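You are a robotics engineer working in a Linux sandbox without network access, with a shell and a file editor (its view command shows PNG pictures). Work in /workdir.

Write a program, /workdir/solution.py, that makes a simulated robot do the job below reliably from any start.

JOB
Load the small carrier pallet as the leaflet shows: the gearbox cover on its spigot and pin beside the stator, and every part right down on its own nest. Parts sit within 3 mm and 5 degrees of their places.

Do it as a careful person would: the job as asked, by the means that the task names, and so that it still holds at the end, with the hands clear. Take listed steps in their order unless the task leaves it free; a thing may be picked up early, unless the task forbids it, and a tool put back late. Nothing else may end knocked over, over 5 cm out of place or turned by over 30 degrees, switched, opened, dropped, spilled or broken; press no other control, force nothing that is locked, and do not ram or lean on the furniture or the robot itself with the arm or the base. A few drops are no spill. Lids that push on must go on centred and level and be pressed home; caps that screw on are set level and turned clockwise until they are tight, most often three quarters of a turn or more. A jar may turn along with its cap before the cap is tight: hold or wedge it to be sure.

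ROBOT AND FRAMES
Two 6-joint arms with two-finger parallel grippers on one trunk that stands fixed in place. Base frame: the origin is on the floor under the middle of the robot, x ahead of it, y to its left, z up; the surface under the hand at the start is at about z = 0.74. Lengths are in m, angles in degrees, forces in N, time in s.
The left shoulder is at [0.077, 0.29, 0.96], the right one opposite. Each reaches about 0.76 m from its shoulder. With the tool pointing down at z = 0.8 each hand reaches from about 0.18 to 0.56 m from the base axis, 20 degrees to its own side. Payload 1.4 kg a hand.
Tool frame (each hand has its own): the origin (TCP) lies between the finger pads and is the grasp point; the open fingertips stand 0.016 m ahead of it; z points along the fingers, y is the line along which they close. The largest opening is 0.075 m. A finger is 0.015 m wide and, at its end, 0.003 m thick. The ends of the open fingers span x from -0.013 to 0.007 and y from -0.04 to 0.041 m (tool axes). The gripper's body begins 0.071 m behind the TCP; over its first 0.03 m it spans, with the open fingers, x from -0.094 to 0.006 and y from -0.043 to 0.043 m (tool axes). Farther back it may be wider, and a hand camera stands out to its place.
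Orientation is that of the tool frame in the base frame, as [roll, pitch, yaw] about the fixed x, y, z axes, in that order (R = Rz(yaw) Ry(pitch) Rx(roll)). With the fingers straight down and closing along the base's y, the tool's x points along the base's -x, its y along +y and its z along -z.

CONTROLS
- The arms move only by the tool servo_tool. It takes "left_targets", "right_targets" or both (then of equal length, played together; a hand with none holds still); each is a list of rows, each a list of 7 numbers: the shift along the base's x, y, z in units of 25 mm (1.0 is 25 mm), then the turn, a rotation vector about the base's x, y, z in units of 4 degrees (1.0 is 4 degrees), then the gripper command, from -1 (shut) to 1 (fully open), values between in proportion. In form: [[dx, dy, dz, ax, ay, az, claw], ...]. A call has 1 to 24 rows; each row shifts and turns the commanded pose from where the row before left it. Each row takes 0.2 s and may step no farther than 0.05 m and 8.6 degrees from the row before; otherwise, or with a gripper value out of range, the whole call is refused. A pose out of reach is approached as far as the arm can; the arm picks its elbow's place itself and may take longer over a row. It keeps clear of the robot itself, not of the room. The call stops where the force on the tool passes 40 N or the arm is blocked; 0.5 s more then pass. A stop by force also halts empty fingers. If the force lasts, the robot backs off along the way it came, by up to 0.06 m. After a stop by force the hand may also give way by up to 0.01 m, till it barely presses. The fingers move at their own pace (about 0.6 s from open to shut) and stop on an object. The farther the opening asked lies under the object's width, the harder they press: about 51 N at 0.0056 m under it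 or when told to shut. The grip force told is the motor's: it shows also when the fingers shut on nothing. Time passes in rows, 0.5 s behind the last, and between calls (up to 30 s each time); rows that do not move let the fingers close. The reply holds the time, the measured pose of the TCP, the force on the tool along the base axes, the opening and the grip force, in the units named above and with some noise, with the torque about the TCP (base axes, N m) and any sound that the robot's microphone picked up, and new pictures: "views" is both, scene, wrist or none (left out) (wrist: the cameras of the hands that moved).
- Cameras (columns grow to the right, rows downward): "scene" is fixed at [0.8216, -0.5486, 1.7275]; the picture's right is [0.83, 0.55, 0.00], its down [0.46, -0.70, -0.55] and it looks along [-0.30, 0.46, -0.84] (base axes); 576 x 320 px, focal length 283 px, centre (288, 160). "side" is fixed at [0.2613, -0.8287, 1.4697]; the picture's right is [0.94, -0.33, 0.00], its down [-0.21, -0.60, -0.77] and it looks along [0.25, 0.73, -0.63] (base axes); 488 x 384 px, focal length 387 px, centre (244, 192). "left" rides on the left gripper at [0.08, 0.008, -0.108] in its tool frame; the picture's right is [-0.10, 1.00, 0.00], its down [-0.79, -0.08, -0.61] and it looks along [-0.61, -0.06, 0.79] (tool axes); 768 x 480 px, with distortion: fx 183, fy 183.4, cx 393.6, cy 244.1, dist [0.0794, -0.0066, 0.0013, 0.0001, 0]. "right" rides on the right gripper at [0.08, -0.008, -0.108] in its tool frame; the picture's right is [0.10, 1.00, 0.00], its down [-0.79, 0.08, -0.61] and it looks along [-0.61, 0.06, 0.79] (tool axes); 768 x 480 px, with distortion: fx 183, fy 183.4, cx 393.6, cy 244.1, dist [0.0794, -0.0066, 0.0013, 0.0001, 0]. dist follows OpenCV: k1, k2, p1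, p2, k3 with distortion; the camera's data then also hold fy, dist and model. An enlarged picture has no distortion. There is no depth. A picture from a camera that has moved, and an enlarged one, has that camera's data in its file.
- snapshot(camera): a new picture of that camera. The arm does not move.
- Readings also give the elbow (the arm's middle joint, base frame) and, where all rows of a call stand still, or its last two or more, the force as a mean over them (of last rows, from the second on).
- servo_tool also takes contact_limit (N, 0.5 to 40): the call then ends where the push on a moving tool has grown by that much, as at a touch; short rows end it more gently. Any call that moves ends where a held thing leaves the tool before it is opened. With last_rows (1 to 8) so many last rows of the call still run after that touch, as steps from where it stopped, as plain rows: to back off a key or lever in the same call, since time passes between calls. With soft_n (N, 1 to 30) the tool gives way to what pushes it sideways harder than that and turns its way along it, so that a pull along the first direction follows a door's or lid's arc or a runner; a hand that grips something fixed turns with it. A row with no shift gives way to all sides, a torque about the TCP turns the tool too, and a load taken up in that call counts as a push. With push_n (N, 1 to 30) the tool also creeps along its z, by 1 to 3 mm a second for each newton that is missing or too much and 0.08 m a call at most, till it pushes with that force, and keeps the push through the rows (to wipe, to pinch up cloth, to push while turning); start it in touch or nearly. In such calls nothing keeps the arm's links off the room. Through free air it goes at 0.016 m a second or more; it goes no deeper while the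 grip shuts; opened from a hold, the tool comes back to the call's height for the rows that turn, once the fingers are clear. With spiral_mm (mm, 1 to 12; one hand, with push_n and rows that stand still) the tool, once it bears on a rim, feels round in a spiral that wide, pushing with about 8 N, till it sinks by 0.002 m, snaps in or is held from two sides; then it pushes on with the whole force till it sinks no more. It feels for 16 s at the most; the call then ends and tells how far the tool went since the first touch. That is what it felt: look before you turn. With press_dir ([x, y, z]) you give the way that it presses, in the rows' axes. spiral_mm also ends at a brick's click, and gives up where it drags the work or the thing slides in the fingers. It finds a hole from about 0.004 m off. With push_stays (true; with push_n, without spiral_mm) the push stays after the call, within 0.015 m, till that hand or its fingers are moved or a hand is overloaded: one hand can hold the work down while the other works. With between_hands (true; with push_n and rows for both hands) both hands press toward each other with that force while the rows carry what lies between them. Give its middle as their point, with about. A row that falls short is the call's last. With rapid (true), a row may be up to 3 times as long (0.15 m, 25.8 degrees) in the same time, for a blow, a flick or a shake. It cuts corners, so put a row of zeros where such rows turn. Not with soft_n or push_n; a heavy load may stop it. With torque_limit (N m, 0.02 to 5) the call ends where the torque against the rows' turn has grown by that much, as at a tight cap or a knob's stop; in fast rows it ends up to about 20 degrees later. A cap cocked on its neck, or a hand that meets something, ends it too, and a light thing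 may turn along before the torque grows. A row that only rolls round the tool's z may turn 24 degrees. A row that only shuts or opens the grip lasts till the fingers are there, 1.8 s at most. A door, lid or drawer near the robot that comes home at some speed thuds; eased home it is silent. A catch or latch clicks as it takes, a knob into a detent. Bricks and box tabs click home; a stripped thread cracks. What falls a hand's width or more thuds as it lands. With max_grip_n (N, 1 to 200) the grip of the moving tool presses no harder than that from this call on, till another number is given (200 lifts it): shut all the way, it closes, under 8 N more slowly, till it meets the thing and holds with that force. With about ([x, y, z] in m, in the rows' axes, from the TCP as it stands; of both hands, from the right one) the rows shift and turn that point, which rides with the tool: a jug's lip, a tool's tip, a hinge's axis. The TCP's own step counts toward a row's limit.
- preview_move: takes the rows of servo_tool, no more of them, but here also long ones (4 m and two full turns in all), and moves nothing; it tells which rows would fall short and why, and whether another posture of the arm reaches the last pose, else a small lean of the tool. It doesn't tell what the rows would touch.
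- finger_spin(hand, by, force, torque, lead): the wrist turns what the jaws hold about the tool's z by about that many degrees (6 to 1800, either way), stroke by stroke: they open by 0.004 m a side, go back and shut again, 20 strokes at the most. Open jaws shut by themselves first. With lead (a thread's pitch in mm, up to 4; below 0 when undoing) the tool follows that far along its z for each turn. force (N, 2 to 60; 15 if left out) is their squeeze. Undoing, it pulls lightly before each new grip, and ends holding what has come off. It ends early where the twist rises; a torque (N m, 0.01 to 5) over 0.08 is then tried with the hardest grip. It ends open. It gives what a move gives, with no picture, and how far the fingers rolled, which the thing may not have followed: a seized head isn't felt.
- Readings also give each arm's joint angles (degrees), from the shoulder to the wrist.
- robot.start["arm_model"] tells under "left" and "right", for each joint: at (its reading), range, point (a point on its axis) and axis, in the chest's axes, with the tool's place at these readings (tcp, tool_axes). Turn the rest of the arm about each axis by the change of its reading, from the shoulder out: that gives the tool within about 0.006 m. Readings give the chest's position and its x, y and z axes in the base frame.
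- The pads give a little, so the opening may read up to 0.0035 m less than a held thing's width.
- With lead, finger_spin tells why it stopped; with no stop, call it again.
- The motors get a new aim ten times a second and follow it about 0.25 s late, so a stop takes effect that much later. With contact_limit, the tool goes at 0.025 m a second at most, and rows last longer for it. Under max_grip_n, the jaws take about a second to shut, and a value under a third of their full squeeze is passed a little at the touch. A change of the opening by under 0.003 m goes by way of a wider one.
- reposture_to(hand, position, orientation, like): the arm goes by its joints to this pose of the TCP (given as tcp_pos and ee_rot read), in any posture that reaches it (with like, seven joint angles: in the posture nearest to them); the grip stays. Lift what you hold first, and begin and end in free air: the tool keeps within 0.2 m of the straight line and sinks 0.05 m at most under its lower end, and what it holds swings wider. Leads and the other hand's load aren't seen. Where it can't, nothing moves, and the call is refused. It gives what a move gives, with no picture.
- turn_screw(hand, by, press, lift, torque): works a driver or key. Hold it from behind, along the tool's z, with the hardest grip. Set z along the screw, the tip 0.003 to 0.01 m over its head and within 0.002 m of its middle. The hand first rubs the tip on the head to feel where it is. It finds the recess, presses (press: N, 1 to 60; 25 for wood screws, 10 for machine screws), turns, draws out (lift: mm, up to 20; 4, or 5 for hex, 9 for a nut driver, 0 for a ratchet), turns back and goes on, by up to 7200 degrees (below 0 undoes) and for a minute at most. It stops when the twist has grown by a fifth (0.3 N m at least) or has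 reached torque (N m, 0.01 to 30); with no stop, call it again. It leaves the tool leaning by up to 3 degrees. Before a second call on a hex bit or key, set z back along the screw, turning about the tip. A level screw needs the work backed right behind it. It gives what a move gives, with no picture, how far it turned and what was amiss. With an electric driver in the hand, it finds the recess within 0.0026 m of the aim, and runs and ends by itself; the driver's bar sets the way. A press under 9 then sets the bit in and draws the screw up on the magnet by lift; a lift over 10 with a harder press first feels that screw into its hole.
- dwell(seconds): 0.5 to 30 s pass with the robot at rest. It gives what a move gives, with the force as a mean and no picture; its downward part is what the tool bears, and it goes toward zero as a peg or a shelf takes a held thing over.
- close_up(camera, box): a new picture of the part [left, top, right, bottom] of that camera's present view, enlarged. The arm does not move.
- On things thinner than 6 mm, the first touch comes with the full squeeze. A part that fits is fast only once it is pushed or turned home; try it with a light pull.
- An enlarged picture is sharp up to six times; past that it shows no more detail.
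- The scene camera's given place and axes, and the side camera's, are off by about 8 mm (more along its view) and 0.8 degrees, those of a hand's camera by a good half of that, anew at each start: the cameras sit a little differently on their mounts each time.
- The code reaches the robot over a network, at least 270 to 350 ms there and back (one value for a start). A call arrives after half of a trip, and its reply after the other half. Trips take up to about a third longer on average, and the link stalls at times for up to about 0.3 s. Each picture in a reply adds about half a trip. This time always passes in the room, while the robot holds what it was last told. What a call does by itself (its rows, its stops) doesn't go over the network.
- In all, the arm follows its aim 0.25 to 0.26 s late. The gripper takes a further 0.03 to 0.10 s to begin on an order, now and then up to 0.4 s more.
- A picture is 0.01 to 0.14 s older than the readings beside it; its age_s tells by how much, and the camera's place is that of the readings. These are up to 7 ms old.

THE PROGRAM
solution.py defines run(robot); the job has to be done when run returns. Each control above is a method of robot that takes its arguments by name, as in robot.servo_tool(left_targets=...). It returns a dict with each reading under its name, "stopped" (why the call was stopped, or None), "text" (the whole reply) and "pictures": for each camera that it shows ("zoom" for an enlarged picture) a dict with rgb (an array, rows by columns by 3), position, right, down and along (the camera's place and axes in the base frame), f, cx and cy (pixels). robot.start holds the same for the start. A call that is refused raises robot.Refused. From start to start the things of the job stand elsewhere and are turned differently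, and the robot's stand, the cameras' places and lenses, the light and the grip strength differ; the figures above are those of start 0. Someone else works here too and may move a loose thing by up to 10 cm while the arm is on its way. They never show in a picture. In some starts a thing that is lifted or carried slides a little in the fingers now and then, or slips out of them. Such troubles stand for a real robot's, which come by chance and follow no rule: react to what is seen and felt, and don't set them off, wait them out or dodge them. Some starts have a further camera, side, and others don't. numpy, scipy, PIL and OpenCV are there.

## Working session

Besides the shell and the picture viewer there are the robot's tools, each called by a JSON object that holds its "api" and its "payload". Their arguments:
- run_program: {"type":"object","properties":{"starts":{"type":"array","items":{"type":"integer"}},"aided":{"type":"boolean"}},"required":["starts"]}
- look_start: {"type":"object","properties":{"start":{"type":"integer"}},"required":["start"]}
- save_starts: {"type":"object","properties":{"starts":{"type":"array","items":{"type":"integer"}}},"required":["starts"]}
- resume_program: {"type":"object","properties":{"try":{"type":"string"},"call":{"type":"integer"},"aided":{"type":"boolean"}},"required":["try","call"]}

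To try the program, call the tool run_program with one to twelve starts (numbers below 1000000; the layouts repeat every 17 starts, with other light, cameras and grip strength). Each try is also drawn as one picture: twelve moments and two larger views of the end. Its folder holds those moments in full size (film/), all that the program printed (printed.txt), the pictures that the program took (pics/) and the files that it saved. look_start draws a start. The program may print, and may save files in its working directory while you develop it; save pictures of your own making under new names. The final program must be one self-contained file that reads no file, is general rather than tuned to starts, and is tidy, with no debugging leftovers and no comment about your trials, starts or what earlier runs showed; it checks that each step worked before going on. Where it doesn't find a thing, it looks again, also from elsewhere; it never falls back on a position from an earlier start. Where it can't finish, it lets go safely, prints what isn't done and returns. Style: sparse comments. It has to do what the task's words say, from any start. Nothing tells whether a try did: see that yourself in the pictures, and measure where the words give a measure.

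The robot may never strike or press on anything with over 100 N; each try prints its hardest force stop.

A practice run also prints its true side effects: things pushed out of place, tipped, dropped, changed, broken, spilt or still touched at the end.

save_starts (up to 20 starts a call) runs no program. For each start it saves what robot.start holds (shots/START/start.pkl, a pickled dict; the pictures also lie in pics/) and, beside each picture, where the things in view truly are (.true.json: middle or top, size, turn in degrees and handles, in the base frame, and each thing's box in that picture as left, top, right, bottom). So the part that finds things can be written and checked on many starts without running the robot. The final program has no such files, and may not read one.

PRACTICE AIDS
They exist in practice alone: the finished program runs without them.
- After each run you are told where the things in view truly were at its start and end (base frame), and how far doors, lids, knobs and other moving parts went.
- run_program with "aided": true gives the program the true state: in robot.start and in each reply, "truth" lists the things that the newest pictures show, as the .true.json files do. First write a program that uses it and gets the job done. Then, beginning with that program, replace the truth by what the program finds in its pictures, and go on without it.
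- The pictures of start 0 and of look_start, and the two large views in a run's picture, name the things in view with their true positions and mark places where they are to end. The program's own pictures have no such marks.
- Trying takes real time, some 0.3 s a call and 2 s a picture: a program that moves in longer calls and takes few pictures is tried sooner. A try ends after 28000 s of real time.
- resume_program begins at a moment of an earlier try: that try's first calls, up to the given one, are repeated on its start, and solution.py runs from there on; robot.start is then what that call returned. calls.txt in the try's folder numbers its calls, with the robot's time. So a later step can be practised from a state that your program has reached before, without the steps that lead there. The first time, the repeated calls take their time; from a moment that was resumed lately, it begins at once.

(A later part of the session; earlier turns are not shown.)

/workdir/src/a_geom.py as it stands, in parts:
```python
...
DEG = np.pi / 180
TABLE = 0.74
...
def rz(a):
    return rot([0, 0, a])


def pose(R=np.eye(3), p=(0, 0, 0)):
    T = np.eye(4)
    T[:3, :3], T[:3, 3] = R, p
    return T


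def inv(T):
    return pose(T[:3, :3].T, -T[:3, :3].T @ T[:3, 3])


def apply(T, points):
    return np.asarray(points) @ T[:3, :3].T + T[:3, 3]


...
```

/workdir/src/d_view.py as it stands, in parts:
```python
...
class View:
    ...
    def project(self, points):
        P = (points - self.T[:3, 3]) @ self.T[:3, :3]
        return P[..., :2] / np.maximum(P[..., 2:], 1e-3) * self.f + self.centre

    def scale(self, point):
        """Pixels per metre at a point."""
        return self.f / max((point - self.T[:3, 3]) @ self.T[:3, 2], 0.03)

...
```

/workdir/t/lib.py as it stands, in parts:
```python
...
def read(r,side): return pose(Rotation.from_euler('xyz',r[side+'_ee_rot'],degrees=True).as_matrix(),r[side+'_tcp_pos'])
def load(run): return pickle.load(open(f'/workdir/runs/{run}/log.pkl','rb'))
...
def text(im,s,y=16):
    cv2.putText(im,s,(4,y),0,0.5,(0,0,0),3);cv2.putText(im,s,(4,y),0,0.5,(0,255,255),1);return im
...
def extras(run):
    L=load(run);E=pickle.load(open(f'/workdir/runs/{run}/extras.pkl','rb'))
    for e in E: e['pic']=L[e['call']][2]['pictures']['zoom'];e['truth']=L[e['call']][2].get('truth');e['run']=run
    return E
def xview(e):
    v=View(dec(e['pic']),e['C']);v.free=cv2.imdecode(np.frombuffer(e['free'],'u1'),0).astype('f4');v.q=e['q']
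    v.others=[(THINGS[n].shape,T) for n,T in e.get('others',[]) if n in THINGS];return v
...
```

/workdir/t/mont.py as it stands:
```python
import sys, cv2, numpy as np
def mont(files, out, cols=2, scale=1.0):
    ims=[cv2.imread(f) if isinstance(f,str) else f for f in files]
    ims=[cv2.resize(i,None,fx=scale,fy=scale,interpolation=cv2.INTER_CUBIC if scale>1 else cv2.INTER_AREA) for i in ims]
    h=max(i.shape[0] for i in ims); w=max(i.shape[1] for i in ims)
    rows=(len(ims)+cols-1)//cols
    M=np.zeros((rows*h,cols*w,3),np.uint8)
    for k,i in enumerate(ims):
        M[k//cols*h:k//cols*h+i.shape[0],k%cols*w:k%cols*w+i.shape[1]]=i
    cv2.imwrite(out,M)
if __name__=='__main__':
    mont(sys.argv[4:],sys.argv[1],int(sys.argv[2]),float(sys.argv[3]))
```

```bash
cd /workdir && cat src/h_*.py
```

```text
# ------------------------------------------------------------------ the job

UPRIGHT, LEANING, FALLEN = (0,), (0, 18), (0, 20, 48, 68, 90, 105, 127)


class Job:
    def __init__(self, robot):
        self.robot = robot
        self.arms = [Arm(robot, side) for side in ("left", "right")]
        self.parts = kit()
        self.pallet, self.leaflet = Thing("pallet", pallet_shape()), Thing("leaflet", leaflet_shape())
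        self.rack, self.trunk = Thing("rack", rack_shape(), period=360), Thing("trunk", trunk_shape())
        self.trunk.T = np.eye(4)
        self.arm = self.held = self.hold = None

    def scenery(self, *without):
        things = [self.pallet, self.leaflet, self.rack, self.trunk, *self.parts]
        return [(t.shape, t.T) for t in things if t.T is not None and t not in (self.held, *without)]

    def seated(self, part):
        if part.T is None:
            return False
        nest = self.pallet.T @ part.nest
        miss = difference(part.T, nest)
        turned = part.period and abs(miss[5]) > 3.5 * DEG
        # A part that has missed its spigot, cup or pin stands 8 mm higher there at least.
        lift = (apply(part.T, part.shape.points) - apply(nest, part.shape.points))[:, 2]
        return norm(miss[:2]) < 4 * MM and lift.max() < 6.5 * MM and not turned

    # Getting about.

    def park(self):
        self.travel(np.array([55 if self.arm.side == "left" else -55, -5, 90, 80, 0, 0]) * DEG)

    def use(self, arm):
        if self.arm not in (arm, None):
            self.park()
            arm.adrift = True
        self.arm = arm

    def route(self, goal):
        """The lowest way to a posture that keeps clear of everything."""
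        def via(q, height, inward):
            T = arm.tool(q)
            return arm.posture(shifted(T, UP * max(TABLE + height - T[2, 3], 0) - heading(q[0]) * inward))

        arm, ways = self.arm, []
        spheres = np.vstack([hand_spheres(arm.width), hand_spheres(arm.opening or arm.width)])
        if self.held:
            skin = self.held.shape.skin()
            spheres = np.vstack([spheres, np.c_[apply(self.hold, skin[:, :3]), skin[:, 3] + MM]])
        base, bends = arm.base(arm.x), arm.bends(goal, arm.x)
        for height in 0, 0.1, 0.13, 0.16, 0.2, 0.26:
            first, last = via(arm.q, height, 0), via(goal, height, 0)
            for inward in 0, 0.06, 0.14:
                corners = [first, via(first, 0, inward), via(last, 0, inward), last] if inward else [first, last]
                corners = np.array([arm.q, *corners, goal])
                corners = corners[np.r_[True, norm(np.diff(corners, axis=0))[1:] > 0.01, True]]
                path = np.vstack([np.linspace(a, b, int(abs(b - a).max() / 0.04) + 2)[1:] for a, b in zip(corners, corners[1:])])
                gaps = clearance(np.array([base @ forward(arm.side, q + bends) for q in path]), spheres, self.scenery())
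                ways.append(((np.maximum(0.03 - gaps, 0) ** 3).sum() / 0.01 ** 3 + 20 * (height + inward), corners[1:]))
        return min(ways, key=lambda way: way[0])[1]

    def travel(self, goal):
        for pace in (0.02 if self.held else 0.03), 0.015, 0.01:
            if self.arm.glide(self.route(goal), pace):
                return
        raise Hitch("the arm's way is blocked")

    def rise(self, height):
        T = shifted(self.arm.tool(), UP * height)
        self.arm.slide(T, 0.006)
        if T[2, 3] - self.arm.tool()[2, 3] > 0.008:
            self.arm.settle(T, PINCH, (5, 5, 6, 2, 2, 2), tries=5)

    def overlook(self, point, arm=None, distance=0.36, swing=0, slant=10):
        """Aims a camera at a point, from as near the given slant as the reach allows."""
        arm = arm or min(self.arms, key=lambda a: norm(point - shoulder(a.side)) - 0.05 * (a is self.arm))
        self.use(arm)
        outward = bearing_of(point - shoulder(arm.side))
        yaw = outward + swing * DEG
        for angle in np.array(sorted(range(-25, 65, 5), key=lambda a: abs(a - slant))) * DEG:
            eye, R = point + distance * (UP * np.cos(angle) - heading(yaw) * np.sin(angle)), tool_axes(yaw, angle - 8 * DEG)
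            T = pose(R, eye - R @ arm.given_mount[:3, 3])
            q = arm.solve(T)
            if (q > Q_MIN + np.array([8, 8, 18, 8, 8, 8]) * DEG).all() and (q < Q_MAX - 4 * DEG).all() and T[2, 3] > TABLE + 0.13:
                arm.opening = 4 * MM
                return self.travel(q)
        self.overlook(point + 0.3 * (shoulder(arm.side) + 0.45 * heading(outward) - point) * [1, 1, 0], arm)

    # Finding things.

    def look(self, points=None, margin=0.015):
        view = self.arm.look(points, margin)
        view.others = self.scenery(self.leaflet, self.trunk)
        if self.held:
            view.others.append((self.held.shape, self.arm.tool() @ self.hold))
        view.names = [(t.name, T) for t in [self.pallet, self.rack, *self.parts] for s, T in view.others if s is t.shape]  # DEV
        return view

    def calibrate(self):
        view = self.look(apply(self.pallet.T, self.pallet.shape.points[::20]), 0.02)
        fit = self.arm.learn(view, self.pallet.shape, self.pallet.T, spread(0.01, 0.01))
        show("pallet", view, self.pallet, fit, self.pallet.T)  # DEV
        return view

    def find_pallet(self):
        """Finds the pallet and learns each arm's errors from how it shows in several postures."""
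        pallet = self.pallet
        pictures = [(p, camera_pose(p)) for p in self.robot.start["pictures"].values()]
        for arm in self.arms:
            for swing in 0, 20, -20, 40, -40:
                rough = rails_pose(pictures) if pallet.T is None else pallet.T
                self.overlook(rough[:3, 3], arm, 0.4, swing)
                view = arm.look(apply(rough, pallet.shape.points[::20]), 0.05)
                pictures.append((view.picture, view.T))
                doubt = spread((20, 20, 0.01), (0.01, 0.01, 4)) if pallet.T is None else spread(0.01, 0.01)
                fit = arm.learn(view, pallet.shape, rough, doubt, least=0.45)
                show("pallet", view, pallet, fit, rough)  # DEV
                if fit.match:
                    break
            else:
                raise Hitch("the pallet was not found")
            if pallet.T is None:
                pallet.T = levelled(fit.T)
                self.leaflet.T = pallet.T @ pose(p=[0.187, 0, 0])
                arm.learn(view, pallet.shape, pallet.T, spread(0.01, 0.01))
            for distance, swing, slant in (0.45, 35, 50), (0.27, 0, 30), (0.45, -35, 50):
                self.overlook(pallet.T[:3, 3], arm, distance, swing, slant)
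                self.calibrate()
        view = self.look()
        fit = view.search(self.leaflet.shape, self.leaflet.T, spread((10, 40, 0.5), (0.2, 0.2, 3)))
        show("leaflet", view, self.leaflet, fit, self.leaflet.T)  # DEV
        if fit.match > 0.6 and fit.count > 60:
            self.leaflet.T = fit.T

    def places(self, x0, x1, y0, y1, on_plate):
        """A grid over the table, given in the pallet's frame, at another height where the pallet is."""
        places = grid(x0, x1, y0, y1, 0.0018)
        places[(abs(places[..., :2]) < PLATE_HALF * MM).all(-1), 2] = on_plate
        return apply(self.pallet.T, places)

    def seek(self, view, thing, places, tilts, ease=0.0):
        """Looks for a thing in a wide picture and follows up the best leads in close ones."""
        view.others = self.scenery(self.trunk)
        thorough = tilts is FALLEN
        leads = [fit for tilt in tilts for fit in detect(view, thing, places, tilt) if fit.match > (0.33 if thorough else 0.42 - ease)]
        leads.sort(key=lambda fit: -fit.match)
        for _ in range(3 if thorough else 1):
            if leads and thing.T is None:
                here = [fit for fit in leads if apart(thing, fit.T, leads[0].T) < 0.025]
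                leads = [fit for fit in leads if fit not in here]
                self.confirm(thing, here[:8 if len(tilts) > 1 else 2], ease)

    def confirm(self, thing, leads, ease):
        view = self.look(apply(leads[0].T, thing.shape.points[::5]), 0.022)
        ray = unit(leads[0].T[:3, 3] - view.T[:3, 3])
        fits = [view.search(thing.shape, shifted(lead.T, ray * depth), spread(4, 5 if tilt_of(lead.T) > 4 * DEG else (1.5, 1.5, 3)))
                for lead in leads for depth in (0, -0.012)]
        fit = max(fits, key=lambda fit: credit(view, thing, fit))
        if credit(view, thing, fit) > 0.3:
            fit = best_turn(view, thing, fit)
        show("seek %.2f" % credit(view, thing, fit), view, thing, fit, leads[0].T)  # DEV
        share = 0.7 if thing.red else 0.8 if tilt_of(fit.T) > 40 * DEG else 0.88
        if credit(view, thing, fit) > share * thing.usual - ease:
            thing.T = fit.T
            if tilt_of(fit.T) < 4 * DEG:
                # Depth is the least sure measure, so what stands about on the table or its nest is set right on it.
                z, seat = fit.T[2, 3], TABLE + thing.nest[2, 3]
                floor = TABLE if z < TABLE + 0.006 else seat if abs(z - seat) < 0.005 else z
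                thing.T = levelled(shifted(fit.T, ray * (floor - z) / ray[2]), floor)

    def survey(self, things):
        """Searches the whole table, and again from other sides while something is missing."""
        places = self.places(-0.42, 0.36, -0.66, 0.66, np.nan)
        spots = [(0.08, -0.38), (-0.1, -0.44), (-0.25, -0.42), (-0.29, -0.12), (-0.25, 0.35), (0.08, 0.38), (-0.1, 0.44), (-0.29, 0.12)]
        for swing, ease in (0, 0), (20, 0), (-25, 0.06):
            for spot in spots:
                missing = sorted((t for t in things if t.T is None), key=lambda t: -t.core - (t is self.rack))
                if not missing or swing and missing == [self.rack]:
                    return
                self.overlook(apply(self.pallet.T, [*spot, 0]), distance=0.38, swing=swing)
                self.calibrate()
                view = self.look()
                self.robot.extra("survey", view)  # DEV
                for thing in missing:
                    self.seek(view, thing, places, FALLEN if swing and thing.tall else UPRIGHT, ease)

    def recover(self, part):
        """Looks for a part round where it was lost, then round its nest, and then all over the table."""
        nest = apply(self.pallet.T, part.nest[:3, 3])
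        looks = [] if part.lost_at is None else [(part.lost_at, 0, 0), (part.lost_at, 30, 0.03), (part.lost_at, -30, 0.06)]
        for middle, swing, ease in looks + [(nest, 0, 0)]:
            x, y, _ = apply(inv(self.pallet.T), middle)
            places = self.places(x - 0.15, x + 0.15, y - 0.15, y + 0.15, part.nest[2, 3])
            self.overlook(apply(self.pallet.T, [x, y, 0]), distance=0.33, swing=swing)
            self.calibrate()
            view = self.look(places[::20, ::20].reshape(-1, 3), 0.03)
            self.robot.extra("survey", view)  # DEV
            self.seek(view, part, places, FALLEN if part.tall else LEANING, ease)
            if part.T is not None:
                return
        self.survey([part])
        if part.T is None:
            raise Stuck("it was not found")

    def sight(self, part):
        """Measures a part again where it was last seen; tells by how much that moved it."""
        view = self.look(apply(part.T, part.shape.points[::5]))
        before = part.T[:3, 3]
        ray = unit(before - view.T[:3, 3])
        fit = track(view, part, [(part.T, spread(1.5, 1))] + [(shifted(part.T, ray * depth), spread(4.5, (2, 2, 3)))
                                                              for depth in (0, 0.007, -0.007)])
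        show("sight", view, part, fit, part.T)  # DEV
        if fit.match < 0.7 * part.usual:
            part.lose()
            raise Hitch("it is not where it was")
        part.T = levelled(fit.T, fit.T[2, 3]) if tilt_of(fit.T) < 2 * DEG else fit.T
        return norm(fit.T[:3, 3] - before)

    def inspect(self):
        """Measures how the held part lies in the fingers."""
        arm, part = self.arm, self.held
        view = self.look(apply(arm.tool() @ self.hold, part.shape.points[::5]), 0.012)
        tool = arm.tool()
        guesses = [(tool @ self.hold, spread(1, 0.7))]
        for swing in 0, 5, -5, 10, -10, 16, -16, 24, -24, 34, -34:
            T = tool @ pose(ry(swing * DEG), PINCH) @ pose(p=-PINCH) @ self.hold
            guesses += [(shifted(T, -UP * drop), carried(spread(3, 3), T[:3, 3] - apply(tool, PINCH))) for drop in (0, 0.006)]
        fit = track(view, part, guesses)
        show("held w%.1f" % (arm.width / MM), view, part, fit, tool @ self.hold)  # DEV
        if fit.match < 0.62 * part.usual:
            raise Hitch("it does not show in the fingers")
        self.hold = inv(tool) @ fit.T

    # Moving parts.

    def pick(self, part, move):
        arm, top = move.arm, apply(part.T, part.shape.points)[:, 2].max()
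        self.use(arm)
        arm.opening = opening_for(move.grip)
        clear = top - apply(part.T @ move.grasp, PINCH)[2] + 0.02
        self.travel(arm.posture(shifted(part.T @ move.grasp, UP * (clear + 0.03))))
        self.sight(part)
        if arm.solve(part.T @ move.grasp)[2] < STRAIGHTEST + 2 * DEG:
            raise Hitch("it is farther out than it seemed")
        arm.slide(shifted(part.T @ move.grasp, UP * clear))
        for _ in range(3):
            arm.settle(shifted(part.T @ move.grasp, UP * clear), PINCH, (2, 2, 5, 1.5, 1.5, 1.5))
            if self.sight(part) < 3 * MM:
                break
        T = part.T @ move.grasp
        part.missed.append(move.grasp)
        arm.slide(T, 0.005)
        print("  slid", difference(T, arm.tool()) / _U)  # DEV
        if arm.settle(T, PINCH, (1.2, 1.2, 1.2, 1, 1, 1)) > 4:
            raise Hitch("the fingers do not get round it")
        arm.grip(0)
        print("  shut", difference(T, arm.tool()) / _U, round(arm.width / MM, 1))  # DEV
        if abs(arm.width + MM - move.grip[2]) > 5 * MM:
            arm.grip(opening_for(move.grip))
            raise Hitch("the fingers did not close on it")
        part.missed.pop()
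        self.held, self.hold = part, inv(arm.tool()) @ part.T
        arm.load = (-UP * part.weight, apply(self.hold, part.middle))
        self.rise(0.03)
        self.inspect()

    def lower(self, target, entry=0.0):
        """Taps the held part down toward its target until it sinks no more; tells how high it has stayed."""
        arm, kicks, lowest, idle = self.arm, self.arm.kicks.copy(), np.inf, 0
        for _ in range(30):
            miss = difference(arm.tool() @ self.hold, target)
            print("   down %.0f" % idle, miss / _U)  # DEV
            left, height = miss[2], max(miss[2] - 0.003, -0.001)
            lowest, idle = (left, 0) if left < lowest - 0.001 else (lowest, idle + 1)
            if entry and left > entry - 0.004 and norm(miss[:2]) > (1.3 if left > entry else 2.2) * MM:
                # Pushing on the rim would only bend the wrist farther off.
                if left < entry + MM:
                    arm.kicks = np.minimum(arm.kicks, np.maximum(kicks, KICKS))
                height, lowest = max(left, entry + 0.0015), np.inf
            elif left < 0.001 or idle > (5 if left > 0.003 else 2):
                break
            arm.settle(shifted(target, UP * height) @ inv(self.hold), self.hold[:3, 3], (0.6, 0.6, 1, 1, 1, 1), tries=1)
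        arm.kicks = kicks
        return left

    def put(self, target, entry):
        """Sets the held part down, over a spigot or into a cup of this depth."""
        arm, part = self.arm, self.held

        def over(height):
            return shifted(target, UP * (entry + height)) @ inv(self.hold)

        self.travel(arm.posture(over(0.03)))
        self.inspect()
        self.calibrate()
        place = target[:3, 3]
        for shift in (-0.4, 0), (-0.4, 0), (-1.5, 0), (1.2, 0), (0, 1.5), (0, -1.5):
            spin = 0 if part.period else yaw_of(inv(target) @ arm.tool() @ self.hold)
            target = pose(target[:3, :3] @ rz(spin), place + rz(arm.q[0]) @ [*shift, 0] * MM)
            if norm(arm.solve(over(0)) - arm.posture(over(0))) > 2 * DEG:
                raise Hitch("it has turned too far in the fingers")
            arm.slide(over(0.008), 0.005)
            if arm.settle(over(0.006), self.hold[:3, 3], (1.5, 1.5, 3, 1, 1, 1)) > 4:
                break
            self.inspect()
            self.calibrate()
            if arm.settle(over(0.004), self.hold[:3, 3], (0.7, 0.7, 2, 0.7, 0.7, 0.4 if part.period else 2)) > 4:
                continue
            if self.lower(target, entry) < (entry - 0.004 if entry else 0.006):
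                return
        raise Hitch("it does not go down")

    def release(self, opening):
        arm, part = self.arm, self.held
        part.T, self.held, arm.load = arm.tool() @ self.hold, None, None
        arm.play([arm.resting(arm.motors)])
        arm.grip(opening)
        self.rise(apply(part.T, part.shape.points)[:, 2].max() - apply(arm.tool(), PINCH)[2] + 0.04)

    def draw_in(self, part):
        """Hooks a part that stands too far out by its bore and pulls it nearer."""
        arm = min(self.arms, key=lambda a: norm(part.T[:3, 3] - shoulder(a.side)))
        outward, others = bearing_of(part.T[:3, 3] - shoulder(arm.side)), self.scenery(part)
        pulls = [-0.065 * heading(outward + a * DEG) for a in (0, 20, -20)]
        gaps = clearance(np.array([shifted(part.T, pull) for pull in pulls]), part.shape.skin(), others, floor=0)
        pull = pulls[np.minimum(gaps, 0.02).argmax()]
        roll = max((np.pi / 2, -np.pi / 2), key=lambda r: clearance(
            np.array([hook_pose(part, shifted(part.T, pull * k), arm, r) for k in (0, 1, 1.4)]), hand_spheres(0), others).min())
        self.use(arm)
        arm.opening = MM
        self.travel(arm.posture(shifted(hook_pose(part, part.T, arm, roll), UP * 0.06)))
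        self.sight(part)
        T = hook_pose(part, part.T, arm, roll)
        arm.slide(T, 0.005)
        arm.settle(T, PINCH, (2, 2, 2, 2, 2, 2), tries=6)
        print("  hooked", difference(T, arm.tool()) / _U, arm.q // DEG, round(180 - tilt_of(T) / DEG))  # DEV
        arm.load = (part.weight * (0.45 * UP - 0.7 * unit(pull)), PINCH)
        T = hook_pose(part, shifted(part.T, pull), arm, roll)
        arm.slide(T, 0.003)
        print("  pulled", difference(T, arm.tool()) / _U, (arm.aim - arm.q) / DEG)  # DEV
        arm.load = None
        self.rise(0.06)
        part.T, part.lost_at = None, part.T[:3, 3] + pull

    def blocker(self, part):
        """A loose part that rests on this one or hangs over it."""
        lifted = np.array([shifted(part.T, UP * height) for height in np.arange(0.015, 0.031, 0.003)])
        for other in self.parts:
            if other is not part and other.T is not None and not self.seated(other):
                if clearance(np.linalg.inv(lifted) @ other.T, other.shape.skin(), [(part.shape, np.eye(4))], floor=-1).min() < -2 * MM:
                    return other

    def advance(self, part, aside=False):
        """Makes one move with a part, or with what is in its way."""
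        other = None if aside else self.blocker(part)
        if other:
            part, aside = other, other.step > part.step
        reach = min(norm((part.T[:3, 3] - shoulder(arm.side))[:2]) for arm in self.arms)
        if part.bore and reach > FARTHEST:
            return self.draw_in(part)
        move = plan_move(part, self.arms, self.pallet.T, self.scenery(part), aside)
        if part.bore and reach > FARTHEST - 0.06 and move.cost > 4.5 * REGRASP:
            return self.draw_in(part)
        if not move.arm:
            raise Stuck("no grasp reaches it")
        self.pick(part, move)
        on_nest = norm(move.target[:3, 3] - apply(self.pallet.T, part.nest[:3, 3])) < MM
        self.put(move.target, part.entry * on_nest)
        self.release(opening_for(move.grip))
        if on_nest:
            self.calibrate()
        self.sight(part)

    def back_off(self):
        """After a hitch: sets down what is still held where it came from, and lifts the hand clear."""
        arm, part = self.arm, self.held
        if part:
            with suppress(Hitch):
                if arm.width > 2 * MM:
                    self.travel(arm.posture(shifted(part.T, UP * 0.025) @ inv(self.hold)))
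                    self.lower(part.T)
            self.held = arm.load = None
            part.T, part.lost_at = None, arm.tool()[:3, 3]
            arm.grip(min(arm.width + 0.018, WIDEST))
        arm.load = None
        self.rise(max(TABLE + 0.12 - arm.tool()[2, 3], 0.01))

    def load(self, part):
        for _ in range(10):
            try:
                if part.T is None:
                    self.recover(part)
                if self.seated(part):
                    return
                self.advance(part)
            except (Hitch, self.robot.Refused) as hitch:
                print(f"{part.name}: {hitch}")
                self.back_off()
                if isinstance(hitch, Stuck):
                    return

    def check(self):
        """Measures every loaded part once more, from another side too where it is in doubt."""
        doubtful = list(filter(self.seated, self.parts))
        for swing in 0, 30, -30:
            self.overlook(apply(self.pallet.T, [-0.04, 0, 0]), distance=0.34, swing=swing, slant=20)
            view = self.calibrate()
            for part in doubtful[:]:
                fit = best_turn(view, part, view.refine(part.shape, part.T, spread(0.7, 0.7), reach=4))
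                show("check", view, part, fit, part.T)  # DEV
                shift, turn = difference(fit.T, part.T).reshape(2, 3)
                across = norm(np.cross(shift, unit(part.T[:3, 3] - view.T[:3, 3])))
                if credit(view, part, fit) > 0.42 and across < 3 * MM and norm(shift) < 7 * MM and norm(turn) < 5 * DEG:
                    doubtful.remove(part)
            if not doubtful:
                return
        for part in doubtful:
            part.lose()

    def work(self):
        for arm in self.arms:
            self.arm = arm
            self.park()
            arm.learn_fingers()
        self.find_pallet()
        self.survey([self.rack, *self.parts])
        for _ in range(3):
            for part in self.parts:
                self.load(part)
            self.check()
            left = [part for part in self.parts if not self.seated(part)]
            if not left:
                return
            for part in left:
                part.lose()


def run(robot):
    job = Job(robot)
    try:
        job.work()
    except (Hitch, robot.Refused) as hitch:
        print(f"Stopped: {hitch}")
        with suppress(Hitch, robot.Refused):
            job.back_off()
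    with suppress(Hitch, robot.Refused):
        job.park()
    left = [part.name for part in job.parts if not job.seated(part)]
    print("Not on its nest: " + ", ".join(left) if left else "The pallet is loaded.")
```

```bash
cd /workdir && ls t | tr '\n' ' '; ls runs | tr '\n' ' '; cat t/rec.py; cat t/d.sh; cat t/an31.py; cat t/lib.py; nproc
```

```text
a.png an1.py an10.py an11.py an12.py an13.py an14.py an15.py an16.py an17.py an18.py an19.py an2.py an20.py an21.py an22.py an23.py an24.py an25.py an26.py an27.py an28.py an29.py an3.py an30.py an31.py an32.py an4.py an5.py an6.py an7.py an8.py an9.py b.png cal.pkl cal1.py cal2.py cal3.pkl calls.py cov.py d.sh det.py e1.py e1b.py e1c.py e2.py e3.py e4.py ed.py exp15.py exp16.py fin.sh final_v1.py fing.py kin0.py lay.py leaf.py lib.py mk.sh mont.py o1.txt o2.txt orth.py pal.py pal2.py pal3.py palmeta.pkl palpar.pkl palpar2.pkl parts.pkl parts.py parts2.py pin.pkl pl.py pl2.py rec.py redo.py s.sh seq.py seqs.pkl st3.py v1.py v2.py v3.py v4.py v5.py x.py 002_start0 004_start0 005_start0 005_start11 005_start5 006_start1 006_start11 006_start6 006_start7 007_start11 007_start12 008_start0 008_start5 009_start1 009_start7 010_start3 010_start6 011_start3 011_start4 011_start6 011_start9 012_start11 012_start7 013_start12 013_start14 014_start14 014_start2 014_start3 014_start6 015_start1 016_start1 017_start1 018_start14 018_start2 018_start3 018_start6 019_start0 019_start3 019_start6 019_start9 020_start1 020_start4 020_start5 020_start6 020_start7 020_start8 021_start10 021_start11 021_start12 021_start13 021_start14 021_start15 021_start16 021_start7 022_start12 023_start7 024_start12 025_start7 026_start12 027_start13 027_start16 027_start19 027_start20 027_start22 027_start26 027_start30 027_start32 028_start32 029_start100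 029_start101 029_start102 029_start103 029_start104 029_start105 029_start106 029_start107 029_start108 029_start109 029_start110 029_start111 030_start100 030_start102 030_start105 030_start107 030_start110 030_start111 031_start1 031_start10 031_start11 031_start16 031_start4 031_start6 031_start7 031_start9 
import pickle as _pk, time as _time
class Rec:
    def __init__(s, robot):
        s.r = robot; s.log = []; s.start = robot.start; s.Refused = robot.Refused; s.note = None; s.shown = []; s.extras = []; s.truth = {}
        s.resumed = 'scene' not in robot.start.get('pictures', {})
        if s.resumed:
            s.start = dict(robot.dwell(seconds=0.5))
            s.start['pictures'] = {c: robot.snapshot(camera=c)['pictures'][c] for c in ('left', 'right', 'scene')}
            s.start['truth'] = robot.dwell(seconds=0.5)['truth']
        s.add('start', {}, s.start)
    def add(s, name, k, r):
        d = {a: b for a, b in r.items() if a != 'pictures'}
        for t in r.get('truth') or []: s.truth[t['name']] = t
        for p in r.get('pictures', {}).values(): p['call'] = len(s.log)
        d['pictures'] = {c: dict({a: b for a, b in p.items() if a != 'rgb'}, jpg=cv2.imencode('.jpg', np.ascontiguousarray(p['rgb'][..., ::-1]), [1, 95, cv2.IMWRITE_JPEG_SAMPLING_FACTOR, cv2.IMWRITE_JPEG_SAMPLING_FACTOR_444])[1].tobytes()) for c, p in r.get('pictures', {}).items()}
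        s.log.append((name, k, d, s.note))
    def __getattr__(s, name):
        def f(**k):
            r = getattr(s.r, name)(**k); s.add(name, k, r); return r
        return f
    def extra(s, tag, view, **k):
        s.extras.append(dict(k, tag=tag, call=view.picture['call'], C=view.T.copy(), q=view.q, others=getattr(view,"names",[]), free=cv2.imencode('.png', view.free.astype('u1'))[1].tobytes()))
    def save(s):
        _pk.dump(s.log, open('log.pkl', 'wb')); _pk.dump(s.extras, open('extras.pkl', 'wb'))
_U = np.repeat([MM, DEG], 3)
def show(tag, view, thing, fit, prior):
    _rec.extra(tag, view, name=thing.name, T=fit.T, prior=prior, match=fit.match, count=fit.count, cov=fit.cov)
    t = [t for n, t in _rec.truth.items() if all(w in n.split() for w in thing.name.split()) and 'leaflet' not in n and thing.name != 'pallet']
    print('  #%d %s %s m%.2f n%d' % (view.picture['call'], tag, thing.name if tag != thing.name else '', fit.match, fit.count), difference(fit.T, prior) / _U,
          *(['truth', np.array(t[0]['centre'][:2]) * 1000, round((t[0]['foot_top_z'][0] - TABLE) * 1000), t[0]['yaw'], t[0]['tilt']] if t else []))
_fp = Job.find_pallet
def _find_pallet(job):
    _fp(job)
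    if _rec.resumed:
        for part in job.parts:
            t = [t for n, t in _rec.truth.items() if all(w in n.split() for w in part.name.split())][0]
            if norm(apply(job.pallet.T @ part.nest, part.middle) - t['centre']) < 0.045: part.T = job.pallet.T @ part.nest
Job.find_pallet = _find_pallet
_al = Arm.learn
def _learn(arm, *a, **k):
    if arm.robot.resumed and 'least' in k: k['least'] = 0.25
    return _al(arm, *a, **k)
Arm.learn = _learn
_ai = Arm.__init__
def _arm_init(arm, robot, side):
    _ai(arm, robot, side); arm.adrift = robot.resumed
Arm.__init__ = _arm_init
DROP = None
_tr = Job.travel
def _travel(job, goal):
    arm, part = job.arm, job.held
    if not hasattr(job, 'rng'): job.rng = np.random.default_rng(int(job.robot.start['pictures']['left']['rgb'].sum()) % 99991); job.dropped = set()
    if DROP and part and part.name not in job.dropped and norm((arm.tool(goal) @ job.hold)[:2, 3] - (job.pallet.T @ part.nest)[:2, 3]) < .03:
        job.dropped.add(part.name)
        if job.rng.random() < DROP.get(part.name, DROP[0]):
            c = np.array([arm.q, *job.route(goal)])
            path = np.vstack([np.linspace(a, b, int(abs(b - a).max() / 0.01) + 2)[1:] for a, b in zip(c, c[1:])])
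            d = np.array([norm(arm.tool(q)[:2, 3] - arm.tool(goal)[:2, 3]) for q in path]); lim = job.rng.uniform(0.003, 0.11)
            k = np.argmax(d < lim)
            arm.glide(list(path[:k:8]) + [path[k]], 0.02)
            arm.robot.servo_tool(**{arm.side + '_targets': [[0] * 6 + [min(2 * (arm.width + .012) / WIDEST - 1, 1)]] * 4 + [[0, 0, .6, 0, 0, 0, min(2 * (arm.width + .012) / WIDEST - 1, 1)]] * 3})
            r = arm.robot.servo_tool(**{arm.side + '_targets': [[0] * 6 + [-1]] * 4}); arm.read(r); arm.aim = arm.motors; arm.adrift = True
            print('DROP', part.name, round(lim / MM), *[(t['centre'], t['foot_top_z'][0], t['tilt']) for t in r.get('truth') or [] if all(w in t['name'].split() for w in part.name.split())])
            raise Hitch("it slipped out of the fingers")
    return _tr(job, goal)
Job.travel = _travel
_ld = Job.load
def _load(job, part):
    _ld(job, part)
    if DROP and not job.seated(part): raise Hitch("gave up " + part.name)
Job.load = _load
_run = run
def run(robot):
    global _rec
    np.set_printoptions(precision=1, suppress=True, linewidth=170)
    _rec = Rec(robot)
    import io, contextlib, traceback, re
    buf = io.StringIO(); t0 = _time.process_time()
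    try:
        with contextlib.redirect_stdout(buf):
            _run(_rec)
    except Exception:
        buf.write(traceback.format_exc()); raise
    finally:
        _rec.save()
        open('out.txt', 'w').write(re.sub(r'(?<=\S) +', ' ', buf.getvalue()).replace('[ ', '[') + 'cpu %.0f\n' % (_time.process_time() - t0))
        print(buf.getvalue()[-80:])
for d in /workdir/runs/$1_start${2:-*}; do echo "== $d"; grep -e '^DROP' -e '^plan' -e '^[a-z ]*: ' -e '^STOP' -e '^cpu' -e Error $d/out.txt | sed 's/stopped in row//;s/(the readings.*one//;s/; the commanded.*one//;s/\. / /g' | sed '/^plan/s/\] \[[^]]*\] \[[^]]*\]$/]/' | grep -v 'slipped out' | awk '/^DROP/{p=$2} p!="" && (index($0,p) || /^STOP|^cpu|Error/)' | cut -c1-130; done
exec(open('t/lib.py').read())
# an31.py run part tilts : ranks of detect leads in the views after each drop
def cases(pattern):
    for d in sorted(glob.glob('runs/%s'%pattern)):
        r=d.split('/')[-1];lines=open(d+'/out.txt').read().split('\n')
        for i,l in enumerate(lines):
            if 'slipped out' in l:
                name=l.split(':')[0]
                c0=[int(x.split()[0][1:]) for x in lines[i:] if x.startswith('  #')][0]
                j=[k for k in range(i,len(lines)) if lines[k].startswith('plan') or 'not found' in lines[k]][0]
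                c1=[int(x.split()[0][1:]) for x in lines[:j] if x.startswith('  #')][-1]
                yield r,name,c0,c1
if __name__=='__main__':
  for r,name,c0,c1 in cases(sys.argv[1]):
    if sys.argv[2] not in name: continue
    E=extras(r);L=load(r);th=THINGS[name];P=[e for e in E if e['tag']=='pallet'][-1]['prior']
    tp=[t for l in L[:30] for t in l[2].get('truth') or [] if t['name']=='small carrier pallet']
    W=pose(rz((tp[0]['yaw']+90)*DEG),[*tp[0]['centre'][:2],TABLE])@inv(P)
    job=Job.__new__(Job);job.pallet=THINGS['pallet'];job.pallet.T=P
    for e in [e for e in E if e['tag']=='survey' and c0<=e['call']<=c1][:4]:
        t=[t for l in L[:e['call']+1] for t in l[2].get('truth') or [] if all(w in t['name'].split() for w in name.split())][-1]
        c=apply(inv(W),t['centre']);x,y,_=apply(inv(P),c)
        places=job.places(x-.15,x+.15,y-.15,y+.15,eval(sys.argv[4]) if sys.argv[4:] else th.nest[2,3])
        v=xview(e);t0=time.time()
        fits=sorted([f for tilt in eval(sys.argv[3]) for f in detect(v,th,places,tilt)],key=lambda f:-f.match)
        print(r,name,e['call'],'tilt',t['tilt'],'|',*['%.2f d%d t%d,'%(f.match,norm(apply(f.T,th.middle)-c)/MM,tilt_of(f.T)/DEG) for f in fits[:7]],'%.0fs'%(time.time()-t0),flush=True)
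import pickle,glob,sys,time
for _f in sorted(glob.glob('/workdir/src/*.py')): exec(compile(open(_f).read(),_f,'exec'))
np.set_printoptions(precision=3,suppress=True,linewidth=170)
sys.path.insert(0,'/workdir/t')
from mont import mont
def read(r,side): return pose(Rotation.from_euler('xyz',r[side+'_ee_rot'],degrees=True).as_matrix(),r[side+'_tcp_pos'])
def load(run): return pickle.load(open(f'/workdir/runs/{run}/log.pkl','rb'))
def dec(p):
    p=dict(p);p['rgb']=np.ascontiguousarray(cv2.imdecode(np.frombuffer(p['jpg'],np.uint8),1)[...,::-1]);return p
def shots(run):
    out=[];last=None
    for i,(name,k,r,note) in enumerate(load(run)):
        if 'clock' in r: last=r
        for c,p in r['pictures'].items():
            out.append(dict(i=i,cam=k.get('camera',c),zoom=c=='zoom',pic=p,r=last,note=note,run=run,truth=r.get('truth')))
    return out
def cam(p): 
    U,_,V=np.linalg.svd(np.c_[p['right'],p['down'],p['along']]);return pose(U@V,p['position'])
def ortho(p,T,c,z,half=(0.22,0.18),res=0.0005):
    ys,xs=np.meshgrid(np.arange(half[0],-half[0],-res),np.arange(half[1],-half[1],-res))
    P=apply(inv(T),np.stack([xs+c[0],ys+c[1],np.full_like(xs,z)],-1))
    im=cv2.remap(p['rgb'],(P[...,0]/P[...,2]*p['f']+p['cx']-.5).astype('f4'),(P[...,1]/P[...,2]*p['f']+p['cy']-.5).astype('f4'),cv2.INTER_CUBIC)[...,::-1].copy()
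    return im
def draw(v,items,scale=1,im=None):
    if im is None: im=cv2.resize(v.rgb[...,::-1].astype(np.uint8),None,fx=scale,fy=scale,interpolation=cv2.INTER_CUBIC)
    for it in items:
        _,uv,n=v.outline(it[0],it[1]);col=it[2] if len(it)>2 else (0,0,255)
        for p in uv: cv2.circle(im,tuple((((p+.5)*scale-.5)*16).astype(int)),12,col,-1,cv2.LINE_AA,4)
    return im
def text(im,s,y=16):
    cv2.putText(im,s,(4,y),0,0.5,(0,0,0),3);cv2.putText(im,s,(4,y),0,0.5,(0,255,255),1);return im
class FixedN:
    "evaluate a shape builder with the sample counts frozen"
def bundle(views,poses,build,par,free,sig=2.0,reach=5,iters=3,posecov=None,verbose=True,parsig=3.0):
    "views: list of View; poses: object poses; build(par)->Shape"
    par={k:v+(np.random.uniform(.01,.03) if k in free else 0) for k,v in par.items()}
    for it in range(iters):
        sh=build(par);alts=[]
        for k in free:
            for e in(1e-5,-1e-5):
                a=build({**par,k:par[k]+e})
                if len(a.points)==len(sh.points) and len(a.sides)==len(sh.sides): break
            alts.append((a,e))
        H=np.eye(len(free))/parsig**2;g=np.zeros(len(free));ms=[]
        for i,v in enumerate(views):
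            f=v.refine(sh,poses[i],spread(10,3) if posecov is None else posecov,reach=max(reach,2.5));poses[i]=f.T;ms.append(f.match)
            P,uv,n=v.outline(sh,f.T);keep=v.kept
            if len(P)<20: continue
            M=np.einsum('ni,nij->nj',n,v.motion(P,f.T[:3,3]));eye=apply(inv(f.T),v.T[:3,3]);P0=sh.edges(eye)[0][keep]
            Ml=M[:,:3]@f.T[:3,:3]
            B=np.stack([((a.edges(eye)[0][keep]-P0)/e*Ml).sum(1) for a,e in alts],1)
            off,w=v.peaks(uv,n,int(reach));like=w*np.exp(-.5*(off/sig)**2);sh_=like/(like.sum(1,keepdims=True)+.3);W=sh_.sum(1);y=(sh_*off).sum(1)
            A=np.c_[M,B];HH=(A.T*W)@A;gg=A.T@y
            K=HH[6:,:6]@np.linalg.inv(HH[:6,:6]+np.linalg.inv(spread(10,3) if posecov is None else posecov))
            H+=HH[6:,6:]-K@HH[:6,6:];g+=gg[6:]-K@gg[:6]
        d=np.linalg.solve(H,g)*1.3
        for k,x in zip(free,d): par[k]+=x
        if verbose: print('match %.3f min %.2f step %.2f'%(np.mean(ms),np.min(ms),abs(d).max()),end=' | ')
    if verbose: print()
    return par,np.array(ms)
def mkview(s,thr=62):
    v=View(dec(s['pic']))
    dark=cv2.morphologyEx((cv2.GaussianBlur(v.rgb.max(-1),None,2)<thr).astype('u1'),cv2.MORPH_OPEN,np.ones((21,21)))
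    v.free*=1-cv2.dilate(dark,np.ones((15,15)));return v
def joints(r,side):
    j=np.radians(r[side+'_joint angles']);s=-1 if side=='left' else 1
    q=np.array([s*j[0],j[1],j[3],j[4],s*(j[5]-np.pi/2),s*j[6]])
    W=1/np.repeat([.12*MM,.035*DEG],3);J=jacobian(side,q)*W[:,None]
    return q+np.linalg.solve(J.T@J+np.eye(6)/(.035*DEG)**2,J.T@(W*difference(read(r,side),forward(side,q))))
def plot(series,w=500,h=250,step=1.0):
    im=np.full((h,w,3),255,np.uint8);A=np.array(series);lo,hi=A.min(),A.max()+1e-9
    Y=lambda y:(h-5-(y-lo)/(hi-lo)*(h-10))
    for g in np.arange(np.ceil(lo/step)*step,hi,step): cv2.line(im,(0,int(Y(g))),(w,int(Y(g))),(215,215,215))
    for s,c in zip(A,[(200,0,0),(0,0,220),(0,150,0),(0,0,0)]): cv2.polylines(im,[np.c_[np.linspace(2,w-2,len(s)),Y(s)].astype(np.int32)],False,c,1,cv2.LINE_AA)
    return cv2.rectangle(im,(0,0),(w-1,h-1),0)
def last(n=1): return [d.split('/')[-1] for d in sorted(glob.glob('/workdir/runs/*'))[-n:]]
def scatter(sets,xr,yr,w=260,h=230,step=1):
    im=np.full((h,w,3),255,np.uint8);X=lambda x:int((x-xr[0])/(xr[1]-xr[0])*w);Y=lambda y:int(h-(y-yr[0])/(yr[1]-yr[0])*h)
    for g in np.arange(np.ceil(xr[0]/step)*step,xr[1],step): cv2.line(im,(X(g),0),(X(g),h),(220,220,220) if abs(g)>1e-9 else (90,90,90))
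    for g in np.arange(np.ceil(yr[0]/step)*step,yr[1],step): cv2.line(im,(0,Y(g)),(w,Y(g)),(220,220,220) if abs(g)>1e-9 else (90,90,90))
    for (x,y),c in zip(sets,[(200,0,0),(0,0,220),(0,150,0),(0,0,0)]):
        for a,b in zip(x,y): cv2.circle(im,(X(a),Y(b)),1,c,-1)
    return cv2.rectangle(im,(0,0),(w-1,h-1),0)
THINGS={t.name:t for t in kit()+[Thing("pallet", pallet_shape()),Thing("rack", rack_shape(), period=360)]}
def extras(run):
    L=load(run);E=pickle.load(open(f'/workdir/runs/{run}/extras.pkl','rb'))
    for e in E: e['pic']=L[e['call']][2]['pictures']['zoom'];e['truth']=L[e['call']][2].get('truth');e['run']=run
    return E
def xview(e):
    v=View(dec(e['pic']),e['C']);v.free=cv2.imdecode(np.frombuffer(e['free'],'u1'),0).astype('f4');v.q=e['q']
    v.others=[(THINGS[n].shape,T) for n,T in e.get('others',[]) if n in THINGS];return v
def rundir(s): return s if '_' in s else sorted(glob.glob(f'/workdir/runs/*_start{s}'))[-1].split('/')[-1]
def aims(run,side):
    L=load(run);C=read(L[0][2],side);o=[]
    for i,(n,k,r,_) in enumerate(L):
        if side+'_targets' in k and n=='servo_tool':
            for row in np.array(k[side+'_targets']): C=nudged(C,row[:6]*np.repeat([.025,4*DEG],3))
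            if r['stopped']: C=read(r,side)
            o.append((i,inverse(side,C),joints(r,side),np.r_[r[side+'_force'],r[side+'_moment']],r))
    return o
2
```

```bash
cd /workdir && cat t/x.py; cat t/leaf.py | head -30; for s in 1 7 11; do grep -n -A8 '^DROP gear' runs/031_start$s/out.txt | cut -c1-150; done; grep -n -A8 'gear: it slipped' runs/030_start105/out.txt | cut -c1-150; grep -n 'sight gear' runs/031_start1/out.txt | cut -c1-100
```

```text
exec(open('/workdir/t/lib.py').read())
# x.py cols scale run:call,call ...
ims=[]
for a in sys.argv[3:]:
  r,cs=a.split(':');r=rundir(r);E=extras(r);L=load(r)
  for c in cs.split(','):
    raw=c.endswith('r');c=int(c.strip('r'));im=dec(list(L[c][2]['pictures'].values())[0])['rgb'][...,::-1].copy()
    for e in E:
        if e['call']==c and not raw:
            v=xview(e);cv2.drawContours(im,cv2.findContours(v.free.astype('u1'),cv2.RETR_LIST,cv2.CHAIN_APPROX_SIMPLE)[0],-1,(0,200,0))
            if 'name' in e and e['name'] in THINGS: draw(v,[(THINGS[e['name']].shape,e['T'])],im=im)
    ims.append(text(np.ascontiguousarray(im[::-1,::-1]),a.split(':')[0]+' #%d'%c))
mont(ims,'/workdir/t/a.png',int(sys.argv[1]),float(sys.argv[2]))
exec(open('/workdir/t/parts2.py').read().split("if __name__")[0])
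def leaf(p): return Shape(5).path([(p['d'],p['w'],p['h']),(0,p['w'],p['z']),(0,-p['w'],p['z']),(p['d'],-p['w'],p['h']),(p['d'],p['w'],p['h'])])
D=[];ims=[]
for r in ('12','14'):
    E=extras(rundir(r));P=[e for e in E if e['tag']=='pallet'][-1]['prior']
    for e in E:
        if e['tag']=='leaflet':
            v=xview(e);T0=P@pose(p=[.187,0,0]);cov=spread((8,40,.5),(.2,.2,3));best=None
            for d in(120,140,160,180,193):
                par=dict(d=d,w=210,h=265,z=2);f=v.search(leaf(par),T0,cov)
                if best is None or f.match>best[0].match: best=(f,par)
            f,par=best;print(par['d'],round(f.match,2),f.count,difference(f.T,T0)/np.repeat([MM,DEG],3))
            D.append(dict(v=v,T=f.T,T0=T0,cov=cov))
for sg,re,n in((3,8,6),(1.2,4,4)): par=bundle2(D,leaf,par,['d','w','h'],sg,re,n)
print(par,[(round(d['m'],2),(difference(d['T'],d['T0'])/np.repeat([MM,DEG],3)).round(0)) for d in D])
mont([draw(d['v'],[(leaf(par),d['T'])])[::-1,::-1] for d in D[:2]],'/workdir/t/a.png',2,.7)
189:DROP gear 66 ([0.487, -0.064, 0.776], 0.761, 177)
190-gear: it slipped out of the fingers
191-  #236 pallet m0.72 n858 [0.1 -0.2 -0. -0. -0. -0. ]
192-  #238 seek 0.44 gear m0.44 n220 [1.1 2.6 -3.9 4.4 -1.3 0. ] truth [487. -64.] 21 16.0 177
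193-  #240 pallet m0.69 n763 [-0.2 0.2 0.2 0.1 -0. 0. ]
194-  #242 seek 0.27 gear m0.27 n218 [-1.5 -5. 5.1 -2.4 1.6 0.1] truth [487. -64.] 21 16.0 177
195-  #244 pallet m0.71 n883 [0.1 -0. 0. -0. 0. -0. ]
196-  #246 seek 0.44 gear m0.44 n215 [0.2 0. -1.3 0.6 0.2 -0. ] truth [487. -64.] 21 16.0 177
197-  #248 pallet m0.67 n742 [0. -0. 0.1 0.1 -0. 0. ]
202:DROP gear 67 ([0.579, -0.097, 0.775], 0.762, 180)
203-gear: it slipped out of the fingers
204-  #239 pallet m0.75 n789 [-0. -0. -0. -0. 0. 0.]
205-  #241 seek 0.46 gear m0.46 n222 [0.4 0.9 -1.9 0.7 -0.2 -0. ] truth [579. -97.] 22 102.0 180
206-  #243 pallet m0.71 n764 [-0.3 0.6 -0.2 0.1 -0.1 0. ]
207-  #245 seek 0.44 gear m0.44 n220 [0.7 2.3 -2.3 2.2 -1.6 -0. ] truth [579. -97.] 22 102.0 180
208-  #247 pallet m0.75 n778 [0. -0.4 0. -0.1 0.1 -0.1]
209-  #249 seek 0.51 gear m0.51 n219 [0. 0.2 -1.4 0.4 0.3 -0. ] truth [579. -97.] 22 102.0 180
210-plan gear 2.0/1.9 here 1.0 right tilt 20 [0. 30.] [-51. 8. 30. -10.] [33. 39. 91. 25. -4. -11.] [30. 52. 67. 35. 0. -2.]
181:DROP gear 59 ([0.583, -0.007, 0.794], 0.75, 63)
182-gear: it slipped out of the fingers
183-  #232 pallet m0.75 n836 [0. -0.1 0. 0. -0. -0. ]
184-  #234 seek 0.46 gear m0.46 n218 [0.6 1. -1.8 0.1 -0.1 -0. ] truth [583. -7.] 10 -60.0 63
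185-  #236 pallet m0.73 n745 [-0.4 0.5 -0.1 -0. -0. 0.1]
186-  #238 seek 0.40 gear m0.40 n214 [-1.3 -6.5 5.9 -4.6 -5.5 0.3] truth [583. -7.] 10 -60.0 63
187-  #240 pallet m0.75 n886 [0.1 -0.3 -0.2 -0. 0.1 -0.1]
188-  #242 seek 0.46 gear m0.46 n215 [0.7 0.3 -1.9 0.1 -0.2 0. ] truth [583. -7.] 10 -60.0 63
189-  #244 pallet m0.72 n763 [-0.1 0.2 0.1 0. -0. 0. ]
234:gear: it slipped out of the fingers
235-  #286 pallet m0.66 n730 [0.1 -0. 0.1 0.1 -0.1 -0. ]
236-  #289 pallet m0.62 n511 [-0.1 0.8 -0.4 0.1 -0.2 -0. ]
237-  #291 seek 0.24 gear m0.24 n213 [-1.6 -16.4 11.2 4.9 13.7 0.9] truth [478. 37.] 20 -103.0 176
238-  #293 pallet m0.69 n854 [0.1 -0.2 -0.2 0. 0.1 -0.1]
239-  #295 seek 0.27 gear m0.27 n212 [-7.5 -6.2 9.1 1.7 3.7 -0.2] truth [478. 37.] 20 -103.0 176
240-  #297 pallet m0.66 n748 [-0.2 0.2 0.3 0. -0.1 0.1]
241-  #300 pallet m0.65 n247 [-1.5 -0.8 0.9 -0.1 0.3 0.1]
242-  #302 seek 0.24 gear m0.24 n196 [5.9 -2.1 -5.2 -0.3 1.6 -0.1] truth [478. 37.] 20 -103.0 176
182:  #219 sight gear m0.76 n208 [-2.3 -0.4 -0.3 0.1 0.4 -0. ] truth [302. -239.] 0 -60.0 0
184:  #222 sight gear m0.78 n201 [-0.3 -0.6 -0.2 0.1 0.4 0. ] truth [302. -239.] 0 -60.0 0
```

```bash
cd /workdir && cat > t/an33.py <<'EOF'
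exec(open('t/lib.py').read())
ims=[]
for r,cs in (('031_start1',(219,222,237,241)),('031_start7',(240,244)),('031_start11',(233,237)),('030_start105',(290,294))):
    E=extras(r);L=load(r);P=[e for e in E if e['tag']=='pallet'][-1]['prior']
    tp=[t for l in L[:30] for t in l[2].get('truth') or [] if t['name']=='small carrier pallet']
    W=pose(rz((tp[0]['yaw']+90)*DEG),[*tp[0]['centre'][:2],TABLE])@inv(P)
    for c in cs:
        e=[e for e in E if e['call']==c][0];v=xview(e)
        t=[t for l in L[:c+1] for t in l[2].get('truth') or [] if 'gear' in t['name'].split()][-1]
        p=apply(inv(W),t['centre']);u=v.project(p);s=v.scale(p)*.045
        M=np.array([[-s/140,0,u[0]+s],[0,-s/140,u[1]+s]])
        ims.append(text(cv2.warpAffine(v.rgb[...,::-1].astype('u1'),M,(280,280),flags=cv2.WARP_INVERSE_MAP|cv2.INTER_CUBIC),r+' %d'%c))
mont(ims,'t/a.png',5,1)
E=extras('031_start1');e=[e for e in E if e['tag']=='leaflet'][0];cv2.imwrite('t/b.png',xview(e).rgb[::-1,::-1,::-1])
EOF
python3 t/an33.py
```

```text
[ WARN:0@1.289] global loadsave.cpp:1063 imwrite_ Unsupported depth image for selected encoder is fallbacked to CV_8U.
```

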